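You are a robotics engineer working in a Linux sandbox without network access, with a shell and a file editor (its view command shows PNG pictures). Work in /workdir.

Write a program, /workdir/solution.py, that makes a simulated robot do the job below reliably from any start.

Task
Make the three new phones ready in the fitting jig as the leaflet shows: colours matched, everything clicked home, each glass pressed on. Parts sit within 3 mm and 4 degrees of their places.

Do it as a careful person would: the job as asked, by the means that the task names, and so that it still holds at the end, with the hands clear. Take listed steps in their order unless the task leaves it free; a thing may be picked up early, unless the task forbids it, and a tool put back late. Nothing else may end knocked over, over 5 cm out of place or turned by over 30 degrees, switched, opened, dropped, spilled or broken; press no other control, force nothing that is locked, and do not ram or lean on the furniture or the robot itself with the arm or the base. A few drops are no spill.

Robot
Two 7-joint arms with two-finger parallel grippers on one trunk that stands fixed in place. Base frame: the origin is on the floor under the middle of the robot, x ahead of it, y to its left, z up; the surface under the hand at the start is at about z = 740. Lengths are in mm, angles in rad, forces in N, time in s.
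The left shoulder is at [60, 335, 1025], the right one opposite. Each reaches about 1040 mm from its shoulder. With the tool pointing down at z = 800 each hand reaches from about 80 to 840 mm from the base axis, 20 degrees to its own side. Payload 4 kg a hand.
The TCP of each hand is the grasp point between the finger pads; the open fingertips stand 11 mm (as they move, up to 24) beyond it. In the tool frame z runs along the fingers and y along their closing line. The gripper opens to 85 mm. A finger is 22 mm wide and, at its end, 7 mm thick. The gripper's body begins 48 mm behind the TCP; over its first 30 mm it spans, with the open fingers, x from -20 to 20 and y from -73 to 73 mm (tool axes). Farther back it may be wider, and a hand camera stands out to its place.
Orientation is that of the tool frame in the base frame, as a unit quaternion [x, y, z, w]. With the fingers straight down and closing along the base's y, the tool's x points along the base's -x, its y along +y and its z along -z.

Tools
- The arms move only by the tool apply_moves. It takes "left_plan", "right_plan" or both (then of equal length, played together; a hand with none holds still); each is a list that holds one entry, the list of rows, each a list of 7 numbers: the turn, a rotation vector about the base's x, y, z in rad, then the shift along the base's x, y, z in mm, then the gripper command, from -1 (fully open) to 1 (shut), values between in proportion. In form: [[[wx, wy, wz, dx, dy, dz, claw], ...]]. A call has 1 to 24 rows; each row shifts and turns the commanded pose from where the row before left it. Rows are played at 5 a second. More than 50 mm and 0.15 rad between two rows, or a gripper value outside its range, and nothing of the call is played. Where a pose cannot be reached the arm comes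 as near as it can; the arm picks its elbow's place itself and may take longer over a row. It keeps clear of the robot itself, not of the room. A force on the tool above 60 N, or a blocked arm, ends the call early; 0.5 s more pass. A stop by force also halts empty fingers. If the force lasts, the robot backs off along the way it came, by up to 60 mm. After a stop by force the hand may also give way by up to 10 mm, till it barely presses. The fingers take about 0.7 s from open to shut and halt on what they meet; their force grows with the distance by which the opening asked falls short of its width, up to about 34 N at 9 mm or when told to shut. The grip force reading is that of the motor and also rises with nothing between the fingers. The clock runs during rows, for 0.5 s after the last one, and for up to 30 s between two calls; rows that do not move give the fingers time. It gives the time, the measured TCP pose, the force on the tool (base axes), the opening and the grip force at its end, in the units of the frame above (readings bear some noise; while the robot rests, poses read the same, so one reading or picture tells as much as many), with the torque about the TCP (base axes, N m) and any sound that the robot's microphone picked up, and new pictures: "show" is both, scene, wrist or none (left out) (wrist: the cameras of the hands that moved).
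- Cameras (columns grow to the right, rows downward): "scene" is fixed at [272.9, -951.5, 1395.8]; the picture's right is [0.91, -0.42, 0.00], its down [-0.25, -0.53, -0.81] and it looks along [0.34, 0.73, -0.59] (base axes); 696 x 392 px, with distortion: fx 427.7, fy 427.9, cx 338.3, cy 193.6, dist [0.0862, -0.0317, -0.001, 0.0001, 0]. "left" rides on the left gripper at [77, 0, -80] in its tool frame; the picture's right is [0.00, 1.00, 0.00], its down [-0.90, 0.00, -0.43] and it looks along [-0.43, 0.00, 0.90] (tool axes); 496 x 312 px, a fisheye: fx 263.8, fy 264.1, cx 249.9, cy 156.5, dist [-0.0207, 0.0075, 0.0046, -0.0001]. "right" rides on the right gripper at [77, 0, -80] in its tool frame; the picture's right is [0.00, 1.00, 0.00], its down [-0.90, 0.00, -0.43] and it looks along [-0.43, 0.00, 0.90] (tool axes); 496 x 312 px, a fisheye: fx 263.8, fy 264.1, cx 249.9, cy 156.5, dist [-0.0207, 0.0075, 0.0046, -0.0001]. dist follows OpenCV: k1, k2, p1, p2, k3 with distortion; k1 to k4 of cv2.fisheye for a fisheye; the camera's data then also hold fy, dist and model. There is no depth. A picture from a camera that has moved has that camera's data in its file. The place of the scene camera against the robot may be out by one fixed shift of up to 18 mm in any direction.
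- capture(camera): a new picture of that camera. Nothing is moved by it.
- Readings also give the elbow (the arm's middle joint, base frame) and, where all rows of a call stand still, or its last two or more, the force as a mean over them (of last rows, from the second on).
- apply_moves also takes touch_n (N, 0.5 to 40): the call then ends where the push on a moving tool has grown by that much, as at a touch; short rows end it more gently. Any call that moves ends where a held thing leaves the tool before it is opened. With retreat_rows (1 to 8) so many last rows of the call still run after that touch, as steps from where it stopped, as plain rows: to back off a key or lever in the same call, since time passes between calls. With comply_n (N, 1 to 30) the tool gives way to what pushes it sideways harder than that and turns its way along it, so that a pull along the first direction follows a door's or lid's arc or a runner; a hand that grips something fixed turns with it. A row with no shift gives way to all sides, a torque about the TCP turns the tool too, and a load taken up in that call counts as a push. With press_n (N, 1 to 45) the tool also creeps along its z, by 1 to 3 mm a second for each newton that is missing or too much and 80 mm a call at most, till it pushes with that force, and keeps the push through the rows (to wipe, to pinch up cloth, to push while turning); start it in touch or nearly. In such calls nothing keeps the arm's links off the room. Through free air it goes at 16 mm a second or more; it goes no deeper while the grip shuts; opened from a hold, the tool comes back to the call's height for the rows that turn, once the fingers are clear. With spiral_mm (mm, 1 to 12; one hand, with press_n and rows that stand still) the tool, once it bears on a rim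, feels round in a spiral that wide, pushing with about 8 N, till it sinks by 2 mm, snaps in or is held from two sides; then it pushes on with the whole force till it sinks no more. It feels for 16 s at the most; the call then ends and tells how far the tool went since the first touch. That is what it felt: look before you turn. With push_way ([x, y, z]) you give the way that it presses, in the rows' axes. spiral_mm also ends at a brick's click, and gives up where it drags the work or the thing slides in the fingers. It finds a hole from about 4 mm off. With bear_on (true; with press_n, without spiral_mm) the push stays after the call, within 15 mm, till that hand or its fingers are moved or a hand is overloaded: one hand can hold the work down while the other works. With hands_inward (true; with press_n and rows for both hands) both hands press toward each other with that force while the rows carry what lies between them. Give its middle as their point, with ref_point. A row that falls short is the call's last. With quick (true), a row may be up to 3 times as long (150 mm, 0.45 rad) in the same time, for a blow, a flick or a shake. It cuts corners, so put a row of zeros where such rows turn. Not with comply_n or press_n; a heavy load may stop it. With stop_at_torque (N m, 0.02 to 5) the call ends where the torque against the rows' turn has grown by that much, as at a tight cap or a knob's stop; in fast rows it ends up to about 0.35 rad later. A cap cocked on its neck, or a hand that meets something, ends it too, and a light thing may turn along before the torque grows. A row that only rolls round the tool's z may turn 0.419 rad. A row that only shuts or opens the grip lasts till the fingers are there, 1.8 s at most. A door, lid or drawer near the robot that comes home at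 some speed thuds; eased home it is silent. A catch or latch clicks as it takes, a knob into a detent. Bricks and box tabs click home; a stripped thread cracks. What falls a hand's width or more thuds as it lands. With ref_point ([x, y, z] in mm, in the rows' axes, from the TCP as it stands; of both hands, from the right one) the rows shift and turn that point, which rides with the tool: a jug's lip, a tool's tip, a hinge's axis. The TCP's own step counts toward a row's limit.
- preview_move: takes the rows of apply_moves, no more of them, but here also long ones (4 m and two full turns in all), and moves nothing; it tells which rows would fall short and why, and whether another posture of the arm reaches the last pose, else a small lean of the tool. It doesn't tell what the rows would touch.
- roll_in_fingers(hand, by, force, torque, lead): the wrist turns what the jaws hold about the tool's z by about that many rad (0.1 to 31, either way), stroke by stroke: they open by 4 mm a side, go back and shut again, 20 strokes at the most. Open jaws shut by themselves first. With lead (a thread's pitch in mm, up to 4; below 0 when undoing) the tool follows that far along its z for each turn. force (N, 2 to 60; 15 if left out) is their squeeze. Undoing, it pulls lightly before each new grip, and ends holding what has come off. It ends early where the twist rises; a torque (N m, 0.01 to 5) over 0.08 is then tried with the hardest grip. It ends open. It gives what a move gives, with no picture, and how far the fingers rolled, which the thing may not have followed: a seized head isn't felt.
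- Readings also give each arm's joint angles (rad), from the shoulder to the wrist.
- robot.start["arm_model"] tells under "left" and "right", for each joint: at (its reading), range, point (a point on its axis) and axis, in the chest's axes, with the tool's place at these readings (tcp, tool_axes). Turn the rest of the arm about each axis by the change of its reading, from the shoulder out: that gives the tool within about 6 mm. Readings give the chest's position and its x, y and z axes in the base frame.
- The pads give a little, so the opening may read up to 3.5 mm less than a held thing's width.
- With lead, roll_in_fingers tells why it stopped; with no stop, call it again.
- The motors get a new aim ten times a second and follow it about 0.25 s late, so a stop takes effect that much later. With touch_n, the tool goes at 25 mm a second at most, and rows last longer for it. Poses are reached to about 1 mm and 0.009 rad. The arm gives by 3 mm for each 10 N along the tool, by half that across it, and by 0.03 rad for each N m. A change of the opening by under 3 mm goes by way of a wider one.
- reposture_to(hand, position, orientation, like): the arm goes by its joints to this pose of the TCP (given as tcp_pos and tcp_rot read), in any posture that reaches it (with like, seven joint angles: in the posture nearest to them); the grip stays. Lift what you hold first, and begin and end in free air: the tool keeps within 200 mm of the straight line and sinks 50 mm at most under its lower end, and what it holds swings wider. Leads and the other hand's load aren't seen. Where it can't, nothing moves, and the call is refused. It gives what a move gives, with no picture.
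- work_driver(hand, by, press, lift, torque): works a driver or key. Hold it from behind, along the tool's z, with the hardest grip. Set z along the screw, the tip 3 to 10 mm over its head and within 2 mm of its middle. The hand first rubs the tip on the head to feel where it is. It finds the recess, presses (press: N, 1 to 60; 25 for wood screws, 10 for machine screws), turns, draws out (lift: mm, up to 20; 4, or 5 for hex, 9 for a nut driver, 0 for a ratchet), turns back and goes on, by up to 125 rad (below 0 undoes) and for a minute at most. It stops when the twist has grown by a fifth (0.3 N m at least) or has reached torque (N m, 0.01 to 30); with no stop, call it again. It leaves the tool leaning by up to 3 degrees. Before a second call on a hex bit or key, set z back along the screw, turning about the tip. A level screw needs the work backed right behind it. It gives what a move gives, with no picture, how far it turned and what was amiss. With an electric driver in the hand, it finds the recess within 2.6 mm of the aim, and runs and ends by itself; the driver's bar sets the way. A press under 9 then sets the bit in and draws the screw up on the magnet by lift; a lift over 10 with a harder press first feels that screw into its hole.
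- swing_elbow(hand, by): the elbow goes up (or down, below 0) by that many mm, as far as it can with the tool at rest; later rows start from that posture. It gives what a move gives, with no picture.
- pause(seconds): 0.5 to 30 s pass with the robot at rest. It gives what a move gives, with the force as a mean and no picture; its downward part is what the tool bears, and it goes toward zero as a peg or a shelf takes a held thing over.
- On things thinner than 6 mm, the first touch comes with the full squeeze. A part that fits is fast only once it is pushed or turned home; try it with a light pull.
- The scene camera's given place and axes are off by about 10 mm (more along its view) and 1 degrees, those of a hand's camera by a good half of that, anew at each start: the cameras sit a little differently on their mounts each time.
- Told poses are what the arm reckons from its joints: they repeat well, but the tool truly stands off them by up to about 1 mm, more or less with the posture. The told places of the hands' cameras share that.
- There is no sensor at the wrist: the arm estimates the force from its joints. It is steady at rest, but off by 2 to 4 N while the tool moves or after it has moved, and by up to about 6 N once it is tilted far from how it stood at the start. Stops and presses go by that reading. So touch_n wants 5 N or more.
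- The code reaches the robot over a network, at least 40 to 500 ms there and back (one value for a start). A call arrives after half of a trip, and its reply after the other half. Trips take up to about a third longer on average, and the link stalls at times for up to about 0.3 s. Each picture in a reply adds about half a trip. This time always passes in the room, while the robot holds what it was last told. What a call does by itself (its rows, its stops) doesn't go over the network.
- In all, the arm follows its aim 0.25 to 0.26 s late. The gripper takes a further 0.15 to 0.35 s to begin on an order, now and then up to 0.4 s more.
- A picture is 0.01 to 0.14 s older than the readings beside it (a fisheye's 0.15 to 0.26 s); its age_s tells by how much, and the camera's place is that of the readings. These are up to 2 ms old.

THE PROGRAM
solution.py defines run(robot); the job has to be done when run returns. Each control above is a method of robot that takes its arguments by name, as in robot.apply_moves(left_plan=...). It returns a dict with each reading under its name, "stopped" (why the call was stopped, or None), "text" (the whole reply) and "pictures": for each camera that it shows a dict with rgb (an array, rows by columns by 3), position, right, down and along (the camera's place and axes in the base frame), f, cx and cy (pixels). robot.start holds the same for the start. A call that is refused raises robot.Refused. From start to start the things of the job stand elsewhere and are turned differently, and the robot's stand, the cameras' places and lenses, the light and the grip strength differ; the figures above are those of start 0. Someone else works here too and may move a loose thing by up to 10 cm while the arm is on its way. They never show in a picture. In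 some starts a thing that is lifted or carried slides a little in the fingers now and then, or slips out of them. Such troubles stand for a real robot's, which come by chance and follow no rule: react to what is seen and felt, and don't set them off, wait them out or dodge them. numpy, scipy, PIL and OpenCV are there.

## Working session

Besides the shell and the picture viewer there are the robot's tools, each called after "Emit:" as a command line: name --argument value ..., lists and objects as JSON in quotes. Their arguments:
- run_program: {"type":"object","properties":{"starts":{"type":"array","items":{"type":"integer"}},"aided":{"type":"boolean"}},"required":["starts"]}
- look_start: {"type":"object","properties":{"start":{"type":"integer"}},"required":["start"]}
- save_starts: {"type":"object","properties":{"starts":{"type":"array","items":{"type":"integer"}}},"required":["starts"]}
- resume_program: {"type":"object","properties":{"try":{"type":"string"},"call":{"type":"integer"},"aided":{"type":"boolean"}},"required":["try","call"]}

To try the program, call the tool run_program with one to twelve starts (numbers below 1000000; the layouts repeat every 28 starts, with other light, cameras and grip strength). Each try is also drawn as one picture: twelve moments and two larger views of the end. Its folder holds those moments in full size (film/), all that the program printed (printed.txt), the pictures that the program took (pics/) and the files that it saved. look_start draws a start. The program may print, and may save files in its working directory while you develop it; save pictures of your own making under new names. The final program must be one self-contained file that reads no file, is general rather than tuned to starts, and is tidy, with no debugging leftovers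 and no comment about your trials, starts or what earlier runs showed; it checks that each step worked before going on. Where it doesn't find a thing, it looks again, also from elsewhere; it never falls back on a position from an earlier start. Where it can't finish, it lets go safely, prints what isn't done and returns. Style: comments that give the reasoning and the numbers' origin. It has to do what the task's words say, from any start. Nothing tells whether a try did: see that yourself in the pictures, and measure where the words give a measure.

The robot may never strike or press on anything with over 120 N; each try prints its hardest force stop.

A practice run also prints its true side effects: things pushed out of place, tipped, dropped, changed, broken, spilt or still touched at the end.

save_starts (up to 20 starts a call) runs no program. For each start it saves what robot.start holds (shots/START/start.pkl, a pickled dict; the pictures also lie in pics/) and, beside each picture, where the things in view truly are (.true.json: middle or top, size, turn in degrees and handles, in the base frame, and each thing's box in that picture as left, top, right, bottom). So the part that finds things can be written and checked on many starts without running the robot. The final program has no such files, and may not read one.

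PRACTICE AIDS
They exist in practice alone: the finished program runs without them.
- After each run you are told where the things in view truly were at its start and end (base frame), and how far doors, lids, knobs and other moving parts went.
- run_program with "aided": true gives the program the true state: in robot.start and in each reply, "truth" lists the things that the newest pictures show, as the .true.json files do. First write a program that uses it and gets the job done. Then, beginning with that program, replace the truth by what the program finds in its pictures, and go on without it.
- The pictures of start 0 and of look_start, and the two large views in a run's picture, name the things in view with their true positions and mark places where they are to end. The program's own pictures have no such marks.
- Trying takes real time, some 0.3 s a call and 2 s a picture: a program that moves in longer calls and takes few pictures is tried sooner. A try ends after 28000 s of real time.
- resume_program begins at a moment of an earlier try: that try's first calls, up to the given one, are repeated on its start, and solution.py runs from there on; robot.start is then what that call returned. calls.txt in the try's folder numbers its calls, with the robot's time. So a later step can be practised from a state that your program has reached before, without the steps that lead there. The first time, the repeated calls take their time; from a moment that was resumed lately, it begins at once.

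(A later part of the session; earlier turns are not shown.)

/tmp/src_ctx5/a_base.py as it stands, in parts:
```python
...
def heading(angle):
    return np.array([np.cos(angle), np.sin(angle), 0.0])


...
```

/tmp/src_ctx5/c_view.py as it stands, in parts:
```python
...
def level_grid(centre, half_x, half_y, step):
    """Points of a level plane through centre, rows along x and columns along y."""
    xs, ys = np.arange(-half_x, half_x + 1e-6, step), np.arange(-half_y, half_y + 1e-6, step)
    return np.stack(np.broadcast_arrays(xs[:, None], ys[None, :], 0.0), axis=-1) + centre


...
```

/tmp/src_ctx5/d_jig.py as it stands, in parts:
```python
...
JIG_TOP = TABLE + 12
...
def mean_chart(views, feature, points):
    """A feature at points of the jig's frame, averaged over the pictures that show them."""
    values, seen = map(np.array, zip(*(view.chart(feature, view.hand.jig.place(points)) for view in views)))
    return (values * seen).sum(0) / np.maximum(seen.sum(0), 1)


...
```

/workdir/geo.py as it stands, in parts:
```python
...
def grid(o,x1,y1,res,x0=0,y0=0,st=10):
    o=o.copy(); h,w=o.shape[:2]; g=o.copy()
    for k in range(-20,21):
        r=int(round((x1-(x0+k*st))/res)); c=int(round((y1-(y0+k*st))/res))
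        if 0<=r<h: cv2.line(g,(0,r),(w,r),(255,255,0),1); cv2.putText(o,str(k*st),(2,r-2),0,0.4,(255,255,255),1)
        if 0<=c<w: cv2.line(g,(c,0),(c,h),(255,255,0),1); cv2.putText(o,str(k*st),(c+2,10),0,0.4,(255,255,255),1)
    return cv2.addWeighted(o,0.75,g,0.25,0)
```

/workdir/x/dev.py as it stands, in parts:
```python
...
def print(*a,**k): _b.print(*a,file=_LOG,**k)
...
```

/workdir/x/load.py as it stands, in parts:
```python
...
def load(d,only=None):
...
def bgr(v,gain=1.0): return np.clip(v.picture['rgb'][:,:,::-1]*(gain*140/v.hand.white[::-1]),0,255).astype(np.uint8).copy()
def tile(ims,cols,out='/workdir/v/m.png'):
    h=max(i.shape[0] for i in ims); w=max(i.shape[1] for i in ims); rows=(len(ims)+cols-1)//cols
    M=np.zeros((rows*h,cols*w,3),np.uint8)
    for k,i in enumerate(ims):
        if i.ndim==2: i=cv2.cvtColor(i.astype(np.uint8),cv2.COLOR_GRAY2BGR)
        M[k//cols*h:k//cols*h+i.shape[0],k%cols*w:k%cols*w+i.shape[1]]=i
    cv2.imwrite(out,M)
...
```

View /workdir/runs/021_start57/film.png

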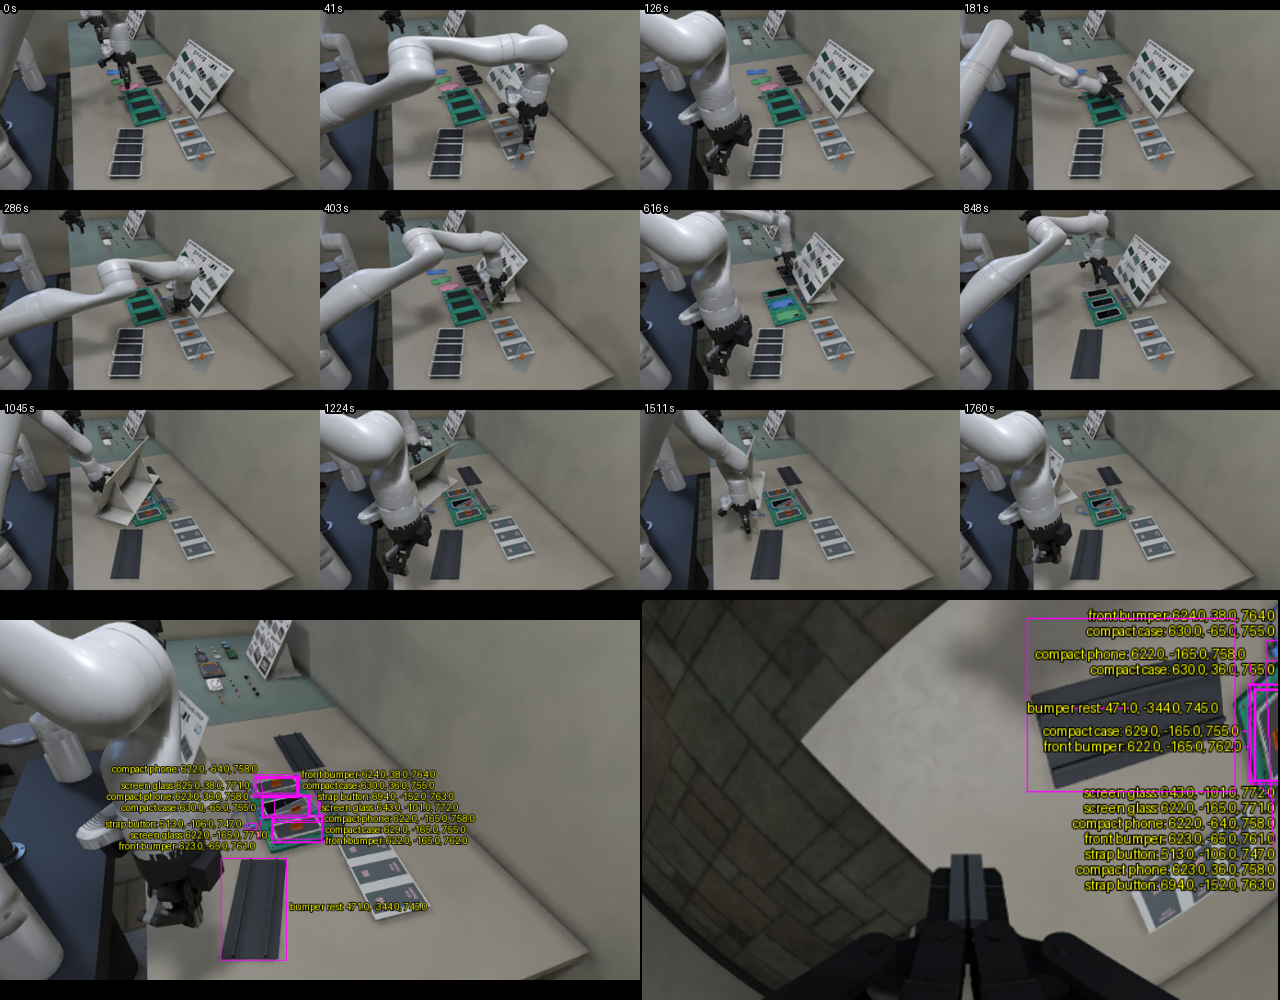

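```bash
cd /workdir; awk '/== pin pink t=9/{exit} 1' runs/021_start57/log.txt | cut -c1-190 | sed -n '1,125p'
```

```text
== park blue t=91.2 pic 24
   p24 button score 0.61 near [721.  -96.5] [721.5 -98.1 750.4] y-152.1 t57.5| true-est [ 0.   1.  -1.7] yaw 243 tilt 53
   plan right pick 9 put 59 goal [745.6 -65.6 757.9] y-164.9 t8.0
   took w13.7
      >> r t 170.1 [730.  -64.1 782.3] ['TOUCH']
      >> r t 177.0 [732.4 -65.  783.2] ['TOUCH']
      >> r t 185.3 [728.5 -63.9 777.6] ['TOUCH']
   hole at [-1.9  0.9  2.2]
   release [743.7 -64.7 760.1] y-165.1 t7.8 F [0.9, 1.6, 3.1] w13.7 joints 0
   p28 button score 0.64 near [743.7 -64.7] [744.7 -66.4 757. ] y-105.0 t3.9| true-est [-0.9  1.5 -0. ] yaw 257 tilt 0
   plan right pick 11 put 7 goal [744.1 -65.6 757. ] y-15.0 t0.0
   took w14.1
      >> r t 238.9 [743.1 -67.4 781.3] ['TOUCH']
   hole at [0.7 0.3 0.3]
   release [744.8 -65.3 757.3] y-15.0 t0.2 F [-1.0, -0.1, 2.4] w14.1 joints 0
   p32 button score 0.69 near [744.8 -65.3] [744.2 -66.3 757.2] y-15.1 t3.7| true-est [-0.4  1.3 -0.2] yaw -8 tilt 0
== park pink t=259.3 pic 35
   p35 button score 0.64 near [ 791.5 -188. ] [ 785.6 -192.3  753.4] y60.6 t11.3| true-est [-1.2  1.2 -0.5] yaw 44 tilt 7
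   plan right pick 18 put 14 goal [744.1  19.4 757. ] y0.0 t0.0
   took w14.5
      >> r t 301.1 [740.3  16.1 781.2] ['TOUCH']
   hole at [0.1 0.3 0.7]
   release [744.2  19.7 757.7] y0.5 t0.1 F [-0.4, -0.1, 3.6] w14.5 joints 0
   p39 button score 0.63 near [744.2  19.7] [744.1  18.8 758.2] y-30.4 t10.2| true-est [-0.6  1.2 -0.2] yaw 8 tilt 6
== park green t=315.9 pic 42
   p42 button score 0.66 near [515.5  44.5] [510.1  43.5 753. ] y-30.2 t6.5| true-est [-0.4 -0.5 -0. ] yaw -39 tilt 10
   plan right pick 9 put 7 goal [ 744.1 -150.6  757. ] y0.0 t0.0
   took w14.5
      >> r t 365.4 [ 741.9 -149.2  786.2] ['TOUCH']
      >> r t 372.4 [ 744.5 -150.2  786.3] ['TOUCH']
   hole at [-1.4  2.   0.2]
   release [ 742.6 -148.5  757.2] y-0.1 t0.3 F [-0.3, -0.2, 4.6] w14.5 joints 0
   p46 button score 0.63 near [ 742.6 -148.5] [ 743.1 -149.8  756.9] y-30.1 t4.4| true-est [-1.3  0.8  0. ] yaw -17 tilt 0
== pink case -> pink t=398.4 pic 49
   p49 find True pink case [598.4 134.7 740. ] y4.0 t0.0 | true-est [-1.8  0.8 -0.5] yaw 4 tilt 0
   took left w61.5 pitch 0 tool yaw 4 pink case [596.5 135.6 740. ] y4.2 t0.0 | true-est [ 0.1 -0.2 -0.5] yaw 4 tilt 0
   p51 in hand [ 0.2 -0.3  0.8] [-0.1  0.4  2. ] | true-est [-0.6  0.3 -0.5] yaw 0 tilt 0
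      >> l t 433.8 [649.1  35.1 771.5] ['TOUCH']
   touch err [ 0.4 -0.3  0.6] rot [ 3.9 -3.6 -0.7] F [0.4, 0.3, 2.3]
      press 8.0 {} moved [-0.4  0.1  0.1] F [2.8, -2.0, 6.0]
   release [622.   34.9 752.6] y0.1 t0.3 F [2.8, -2.0, 6.0] w61.5 joints 0
   p52 misfit 0.5 goal [621.9  35.1 752. ] y0.2 t0.0 pink case [621.5  35.  752. ] y0.1 t0.0 | true-est [ 0.  -0.  -0.5] yaw 0 tilt 0
== blue case -> blue t=439.3 pic 53
   p53 find True blue case [550.8 357.1 740. ] y-12.5 t0.0 | true-est [-0.1 -0.5 -0.5] yaw -13 tilt 0
   took left w61.5 pitch 0 tool yaw 347 blue case [551.5 356.8 740. ] y-12.5 t0.0 | true-est [-0.8 -0.1 -0.5] yaw -13 tilt 0
   p55 in hand [-0.3 -0.1  0. ] [-0.  0.  5.] | true-est [-0.9 -0.5  0.4] yaw 0 tilt 0
      >> l t 486.4 [595.4 -64.8 771.6] ['TOUCH']
   touch err [-0.1 -0.1 -0.1] rot [-2.   0.   6.2] F [-0.2, -0.1, 1.7]
      press 8.0 {} moved [-0.7  0.3 -0.1] F [1.2, -0.2, 5.2]
   release [621.4 -64.6 751.9] y0.5 t0.2 F [1.2, -0.2, 5.2] w61.5 joints 0
   p56 misfit 0.7 goal [622.2 -64.9 752. ] y0.2 t0.0 blue case [623.  -64.4 752. ] y0.1 t0.0 | true-est [-2.5 -0.6 -0.5] yaw 0 tilt 0
== green case -> green t=493.6 pic 57
   p57 find True green case [560.9 232.2 740. ] y9.1 t0.0 | true-est [-0.3 -0.4 -0.5] yaw 9 tilt 0
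   took left w61.9 pitch 8 tool yaw 10 green case [561.2 232.7 740. ] y9.2 t0.0 | true-est [-0.6 -0.9 -0.5] yaw 9 tilt 0
   p59 in hand [ 0.1 -0.3 -0. ] [ 0.   0.1 -4.2] | true-est [-1.4 -0.8 -0.1] yaw -1 tilt 1
      >> l t 520.8 [ 592.5 -164.5  772.7] ['TOUCH']
   touch err [-0.4  0.3 -0.4] rot [ 1.3 -4.1  3.1] F [-0.3, -0.3, 1.7]
      press 8.0 {} moved [ 0.   0.1 -0.1] F [0.6, -0.5, 4.7]
   release [ 622.2 -164.4  751.7] y0.3 t0.4 F [0.6, -0.5, 4.7] w61.9 joints 0
   p60 misfit 3.8 goal [ 622.5 -164.9  752. ] y0.2 t0.0 green case [ 624.4 -164.   750.3] y0.3 t2.2 | true-est [-3.  -1.   1.5] yaw 0 tilt 0
== phone -> pink t=528.0 pic 61
   p61 find True phone [760.5 147.9 751. ] y-0.8 t0.0 | true-est [-0.5  0.1 -0.1] yaw -1 tilt 0
   took left w57.1 pitch 4 tool yaw -1 phone [760.8 147.6 751. ] y-0.9 t0.0 | true-est [-0.8  0.4 -0.1] yaw -1 tilt 0
   p63 in hand [-0.4  0.2 -0. ] [-0.   0.1  4.6] | true-est [-0.3 -0.2 -0.6] yaw 0 tilt 0
      >> l t 555.0 [621.4  34.9 776.6] ['TOUCH']
   touch err [0.4 0.1 1.6] rot [-1.9 -3.9 -2.2] F [0.0, 0.3, 1.5]
      >> l t 556.9 [620.8  35.3 775. ] ['heard: snap']
      press 22.0 {} moved [-0.8  0.5 -1.5] F [1.4, -1.7, 7.4]
   release [621.7  35.6 753.6] y0.1 t0.5 F [1.4, -1.7, 7.4] w56.7 joints 1
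   p64 misfit 0.1 goal [621.9  35.1 753.5] y0.2 t0.0 phone [621.8  35.1 753.5] y0.2 t0.0 | true-est [-0.8 -0.1  0.3] yaw 0 tilt 0
== phone -> blue t=562.2 pic 65
   p65 find True phone [762.2 235.4 753.8] y0.6 t6.5 | true-est [-0.6 -0.4  1. ] yaw 0 tilt 6
Setback: the phone has moved.
== phone -> blue t=580.5 pic 67
   p67 find True phone [761.5 235.2 753.6] y0.2 t8.0 | true-est [-0.1 -0.2  1.3] yaw 0 tilt 6
Setback: the phone has moved.
== phone -> blue t=596.5 pic 69
   p69 find False phone [761.5 235.2 753.6] y0.2 t8.0 | true-est [-0.1 -0.2  1.3] yaw 0 tilt 6
   p70 find True phone [761.5 234.8 753.3] y0.4 t8.1 | true-est [-0.1  0.2  1.6] yaw 0 tilt 6
   took left w56.7 pitch 12 tool yaw 0 phone [762.  235.2 754.4] y0.4 t6.0 | true-est [-0.4 -0.2  0.4] yaw 0 tilt 6
   p72 in hand [0.5 0.1 0. ] [-0.  -0.   3.2] | true-est [-1.2 -0.6  0.6] yaw 0 tilt 0
      >> l t 633.6 [618.6 -65.  777.1] ['TOUCH']
   touch err [0.9 0.  1. ] rot [-0.  -0.3  0.4] F [0.4, -0.2, 0.8]
      >> l t 635.5 [617.1 -64.3 776. ] ['heard: snap']
      press 22.0 {} moved [-1.8  0.9 -1. ] F [1.1, -2.7, 8.0]
   release [621.4 -64.1 753.5] y0.3 t0.3 F [1.1, -2.7, 8.0] w56.7 joints 2
   p73 misfit 1.0 goal [622.2 -64.9 753.5] y0.2 t0.0 phone [621.4 -64.  753.5] y0.1 t0.0 | true-est [-0.4 -0.   0.3] yaw 0 tilt 0
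== phone -> green t=640.8 pic 74
   p74 find True phone [761.4 322.9 751. ] y0.1 t0.0 | true-est [ 0.6  0.1 -0.1] yaw 0 tilt 0
   took left w56.7 pitch 12 tool yaw 180 phone [761.4 322.8 751. ] y0.1 t0.0 | true-est [ 0.6  0.2 -0.1] yaw 0 tilt 0
   p76 in hand [ 1.1 -0.5  0. ] [ 0.   0.1 -0.7] | true-est [-1.7 -0.7 -0.3] yaw 0 tilt 1
      >> l t 672.8 [ 618.1 -164.8  777.5] ['TOUCH']
   touch err [ 0.8 -0.3  1.4] rot [ 2.   3.8 -3.3] F [-1.2, -0.5, 1.8]
      >> l t 674.7 [ 617.1 -163.8  776.2] ['heard: snap']
      press 22.0 {} moved [-0.9  1.  -1.3] F [2.0, -0.6, 9.7]
   release [ 622.4 -164.4  753.6] y0.0 t0.2 F [2.0, -0.6, 9.7] w56.7 joints 3
   p77 misfit 1.8 goal [ 622.5 -164.9  753.5] y0.2 t0.0 phone [ 622.8 -164.4  754.2] y-0.0 t1.0 | true-est [-1.8 -0.6 -0.4] yaw 0 tilt 0
== bumper -> pink t=680.0 pic 78
   p78 find True bumper [ 504.  -258.6  751. ] y-20.8 t0.0 | true-est [-1.   0.6  0.5] yaw -21 tilt 0
   took right w61.5 pitch 0 tool yaw -21 bumper [ 504.5 -258.6  751. ] y-20.8 t0.0 | true-est [-1.5  0.6  0.5] yaw -21 tilt 0
   p80 in hand [-0.1 -0.2  0. ] [ 0.   0.  -1.7] | true-est [-1.1  0.1 -0.3] yaw 0 tilt 0
      >> r t 715.0 [622.9  35.4 779.2] ['TOUCH']
   touch err [0.1 0.8 1.5] rot [ 4.   2.1 -5.4] F [0.1, -0.9, 2.2]
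      >> r t 716.9 [622.2  34.9 777.7] ['heard: snap']
      press 16.0 {} moved [-0.8 -0.6 -1.4] F [-0.6, 1.4, 7.8]
   release [622.1  34.7 759.1] y-0.4 t0.6 F [-0.6, 1.4, 7.8] w61.5 joints 4
   p81 misfit 0.7 goal [622.6  34.4 759. ] y-0.0 t0.0 bumper [622.1  34.2 759. ] y-0.5 t0.0 | true-est [-1.1  0.8  0.5] yaw 0 tilt 0
== bumper -> blue t=722.4 pic 82
   p82 find True bumper [ 472.3 -342.7  751. ] y-20.8 t0.0 | true-est [-1.3  0.7  0.5] yaw -21 tilt 0
   took right w61.5 pitch 0 tool yaw -21 bumper [ 472.9 -342.7  751. ] y-20.8 t0.0 | true-est [-1.9  0.7  0.5] yaw -21 tilt 0
      >> r t 742.5 [ 589.6 -117.   824.9] ['stopped in row 10 (right hand): the held thing left the tool; the commanded pose is now the measured one']
Setback: the right hand fell short of its goal (stopped in row 10 (right hand): the held thing left the tool; the commanded pose is now the measured one).
   release [ 589.5 -116.9  806.2] y-4.1 t0.5 F [-3.3, 2.1, 0.6] w55.2 joints 4
== bumper -> blue t=745.7 pic 84
   p84 find True bumper [ 573.6 -156.6  759.4] y-4.7 t11.9 | true-est [-0.4  1.1  0.1] yaw -5 tilt 9
   took right w61.9 pitch 4 tool yaw -6 bumper [ 573.7 -156.4  760.2] y-4.9 t8.7 | true-est [-0.5  1.1 -0.7] yaw -5 tilt 9
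   p86 in hand [ 0.  -0.8  0. ] [-0.   0.1  5.9] | true-est [-1.1  0.9 -0.3] yaw 0 tilt 1
      >> r t 775.0 [624.7 -65.4 779.2] ['heard: snap', 'TOUCH']
   touch err [ 0.8 -0.6  0.8] rot [3.8 0.1 2. ] F [-2.1, -0.6, 0.0]
   release [623.4 -66.1 759.8] y0.1 t0.2 F [-2.1, -0.6, 0.0] w61.9 joints 5
   p87 misfit 1.4 goal [622.6 -65.6 759. ] y-0.0 t0.0 bumper [624.  -65.1 759. ] y0.0 t0.0 | true-est [-1.   1.1  0.5] yaw 0 tilt 0
== bumper -> green t=778.2 pic 88
   p88 find True bumper [ 440.1 -426.7  751. ] y-20.7 t0.0 | true-est [-0.1  0.7  0.5] yaw -21 tilt 0
   took right w61.9 pitch 0 tool yaw -201 bumper [ 439.6 -426.5  751. ] y-20.7 t0.0 | true-est [0.4 0.5 0.5] yaw -21 tilt 0
   p90 in hand [ 1.  -0.9  1.2] [-0.2 -3.8  3.1] | true-est [-1.   1.1 -0.8] yaw 180 tilt 0
```

```bash
cd /workdir; cat > x/pics.py <<'E'
# x/pics.py DIR n n n ... : whole pictures, turned upright
import sys; exec(open('/workdir/x/load.py').read())
H,V=load(sys.argv[1]); ims=[]
for n in map(int,sys.argv[2:]):
    im=bgr(V[n])[::-1,::-1].copy(); cv2.putText(im,f'p{n} t{V[n].time:.0f} {V[n].hand.side[0]} {V[n].tool.p.round()}',(3,14),0,0.45,(0,255,255),1); ims.append(im)
tile(ims,3)
E
python3 x/pics.py runs/021_start57 39 46 61 62 63 64 65 66 107
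```

```text
(no output)
```

View /workdir/v/m.png

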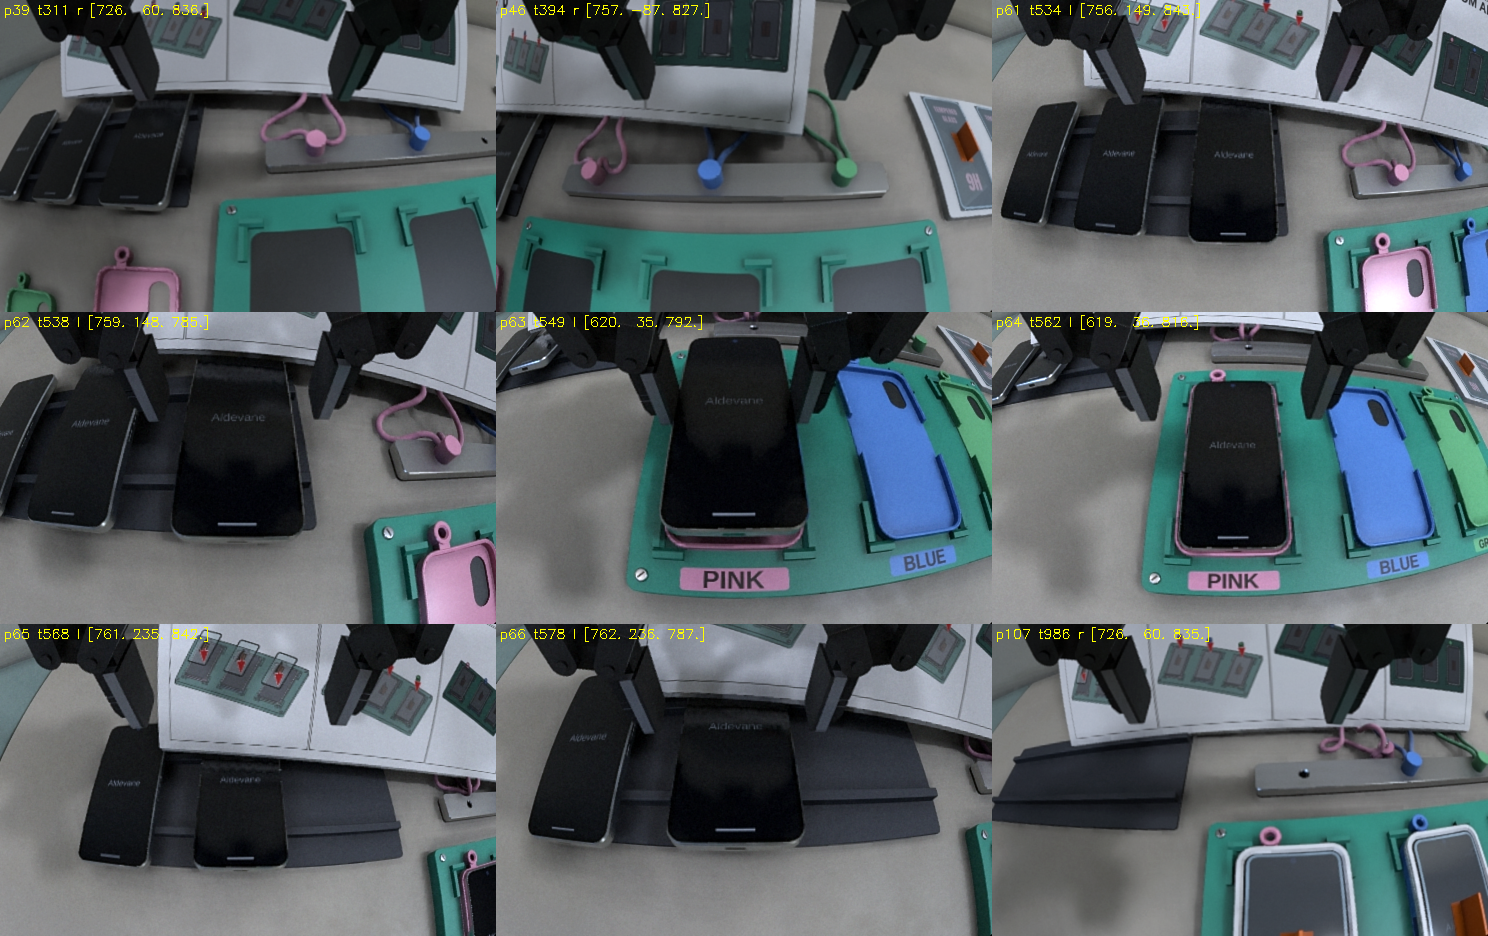

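```bash
cd /workdir; cat > t8.py <<'E'
exec(open('x/load.py').read())
for d in sorted(glob.glob('runs/021_*')):
    H,V=load(d); W=[v for v in V[:45] if v.time<140 or 'calibrate' in v.by or 'sweep' in v.by]
    res=[]
    for z in (744,750,754,758,762,766,770,775):
        step=1.0; grid=level_grid([200,0,z-JIG_TOP],60,400,step)
        e=mean_chart(W,'edges',grid).astype(np.float32); lines=e-(np.roll(e,6,0)+np.roll(e,-6,0))/2
        best=(-1e9,)
        for yaw in np.arange(-0.1,0.101,0.01):
            along=np.arange(-210,211,step)[:,None]/step*heading(yaw+np.pi/2)[:2]
            k=np.zeros((61,len(along)+10),np.float32); k[tuple(np.round(along+np.array(k.shape)//2).astype(int).T)]=1
            s=cv2.filter2D(lines,-1,k,borderType=cv2.BORDER_CONSTANT)
            if s.max()>best[0]: best=(s.max(),grid[np.unravel_index(s.argmax(),s.shape)],yaw)
        res.append(f"{z}:{best[0]:.0f}@{best[1][0]:.0f},{best[1][1]:.0f},{best[2]:.2f}")
    names={t['name'] for v in V[:24] for t in v.truth}
    print(d[-2:],H['left'].jig.p[:2].round(),' '.join(res))
print(names); print([t for v in V[:24] for t in v.truth if 'leaf' in t['name']][:1])
E
python3 t8.py
```

```text
57 [622. -65.] 744:188@229,-2,-0.00 750:177@223,-1,-0.00 754:133@219,-4,-0.00 758:95@145,364,-0.00 762:98@144,362,-0.01 766:108@258,8,-0.01 770:98@256,8,-0.01 775:90@254,-11,-0.03
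59 [572.  85.] 744:206@230,-1,-0.00 750:173@225,0,-0.00 754:107@221,-7,-0.00 758:82@213,217,0.08 762:109@260,-31,-0.00 766:105@257,-25,-0.00 770:94@255,-24,-0.00 775:84@202,194,0.06
60 [622. -16.] 744:179@230,0,-0.00 750:178@224,0,-0.00 754:143@220,-2,-0.00 758:115@217,-1,-0.00 762:115@214,-3,-0.00 766:116@211,-3,-0.00 770:107@257,13,-0.01 775:96@257,4,-0.01
61 [622. -15.] 744:201@229,-30,0.01 750:197@223,-26,0.01 754:168@220,-39,0.02 758:130@217,-32,0.01 762:114@213,-30,0.01 766:123@258,-32,-0.00 770:123@257,-32,-0.01 775:103@255,-26,-0.00
62 [572. -15.] 744:183@226,-12,-0.00 750:182@221,-9,-0.00 754:143@218,-7,-0.00 758:105@215,-5,-0.00 762:100@142,365,-0.00 766:98@258,-10,-0.01 770:101@256,-14,-0.01 775:81@255,-3,-0.04
64 [572. -14.] 744:170@233,-2,-0.00 750:164@228,-7,0.01 754:119@224,0,-0.00 758:93@145,360,-0.00 762:100@144,356,-0.01 766:100@142,361,-0.01 770:97@258,-25,-0.01 775:87@257,-15,-0.01
66 [ 622. -115.] 744:184@230,-2,-0.00 750:191@224,-4,-0.00 754:176@220,-4,-0.00 758:144@217,-4,-0.00 762:130@213,-7,-0.00 766:106@210,-15,0.01 770:99@255,-34,-0.01 775:99@255,13,-0.03
68 [573. -15.] 744:208@235,-7,-0.00 750:221@231,-8,-0.00 754:196@227,-9,-0.00 758:154@224,-9,-0.00 762:127@221,-14,-0.00 766:119@259,-61,0.01 770:130@259,11,-0.01 775:126@256,-38,-0.01
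72 [ 623. -115.] 744:161@229,-1,-0.00 750:156@223,2,0.01 754:134@219,5,0.01 758:107@227,0,0.01 762:131@260,10,-0.00 766:140@258,9,-0.01 770:132@256,-25,-0.01 775:109@255,14,-0.03
73 [573. -65.] 744:183@230,-1,-0.00 750:192@225,0,-0.00 754:158@222,0,-0.00 758:137@219,0,-0.00 762:130@217,0,-0.00 766:127@257,-3,-0.01 770:109@256,-14,-0.01 775:95@258,8,0.01
74 [622. -16.] 744:171@228,3,-0.00 750:171@222,1,-0.00 754:155@218,-2,-0.00 758:126@215,-16,0.01 762:101@212,-19,0.01 766:93@257,-33,-0.01 770:94@197,190,0.05 775:93@257,-8,-0.01
75 [621. -65.] 744:136@230,-1,-0.00 750:137@224,0,-0.00 754:132@220,-1,-0.00 758:117@216,9,-0.00 762:113@213,1,-0.00 766:128@260,-5,-0.00 770:132@257,-4,-0.01 775:104@255,11,-0.03
{'bumper rest', 'front bumper', 'glass stand', 'screen glass', 'strap holder', 'hand strap', 'compact case', 'compact phone', 'phone rest', 'strap button'}
[]
```

```bash
cd /workdir; ls; ls runs | tail -15; wc -l src/*.py
```

```text
build.py
calib0.py
geo.py
lib0.py
lib1.py
mont.py
pics
pr.sh
rot.py
runs
shots
solution.py
src
start0
t1.py
t10.py
t11.py
t12.py
t13.py
t14.py
t2.py
t3.py
t4.py
t5.py
t6.py
t7.py
t8.py
t9.py
t_col.py
t_mask.py
tt.py
v
x
018_start35
019_start35
020_start35
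021_start57
021_start59
021_start60
021_start61
021_start62
021_start64
021_start66
021_start68
021_start72
021_start73
021_start74
021_start75
   130 src/a_base.py
   282 src/b_hand.py
   253 src/c_view.py
   126 src/d_jig.py
   250 src/e_parts.py
   181 src/f_buttons.py
   221 src/g_room.py
   254 src/h_flat.py
   360 src/i_straps.py
    88 src/j_job.py
  2145 total
```

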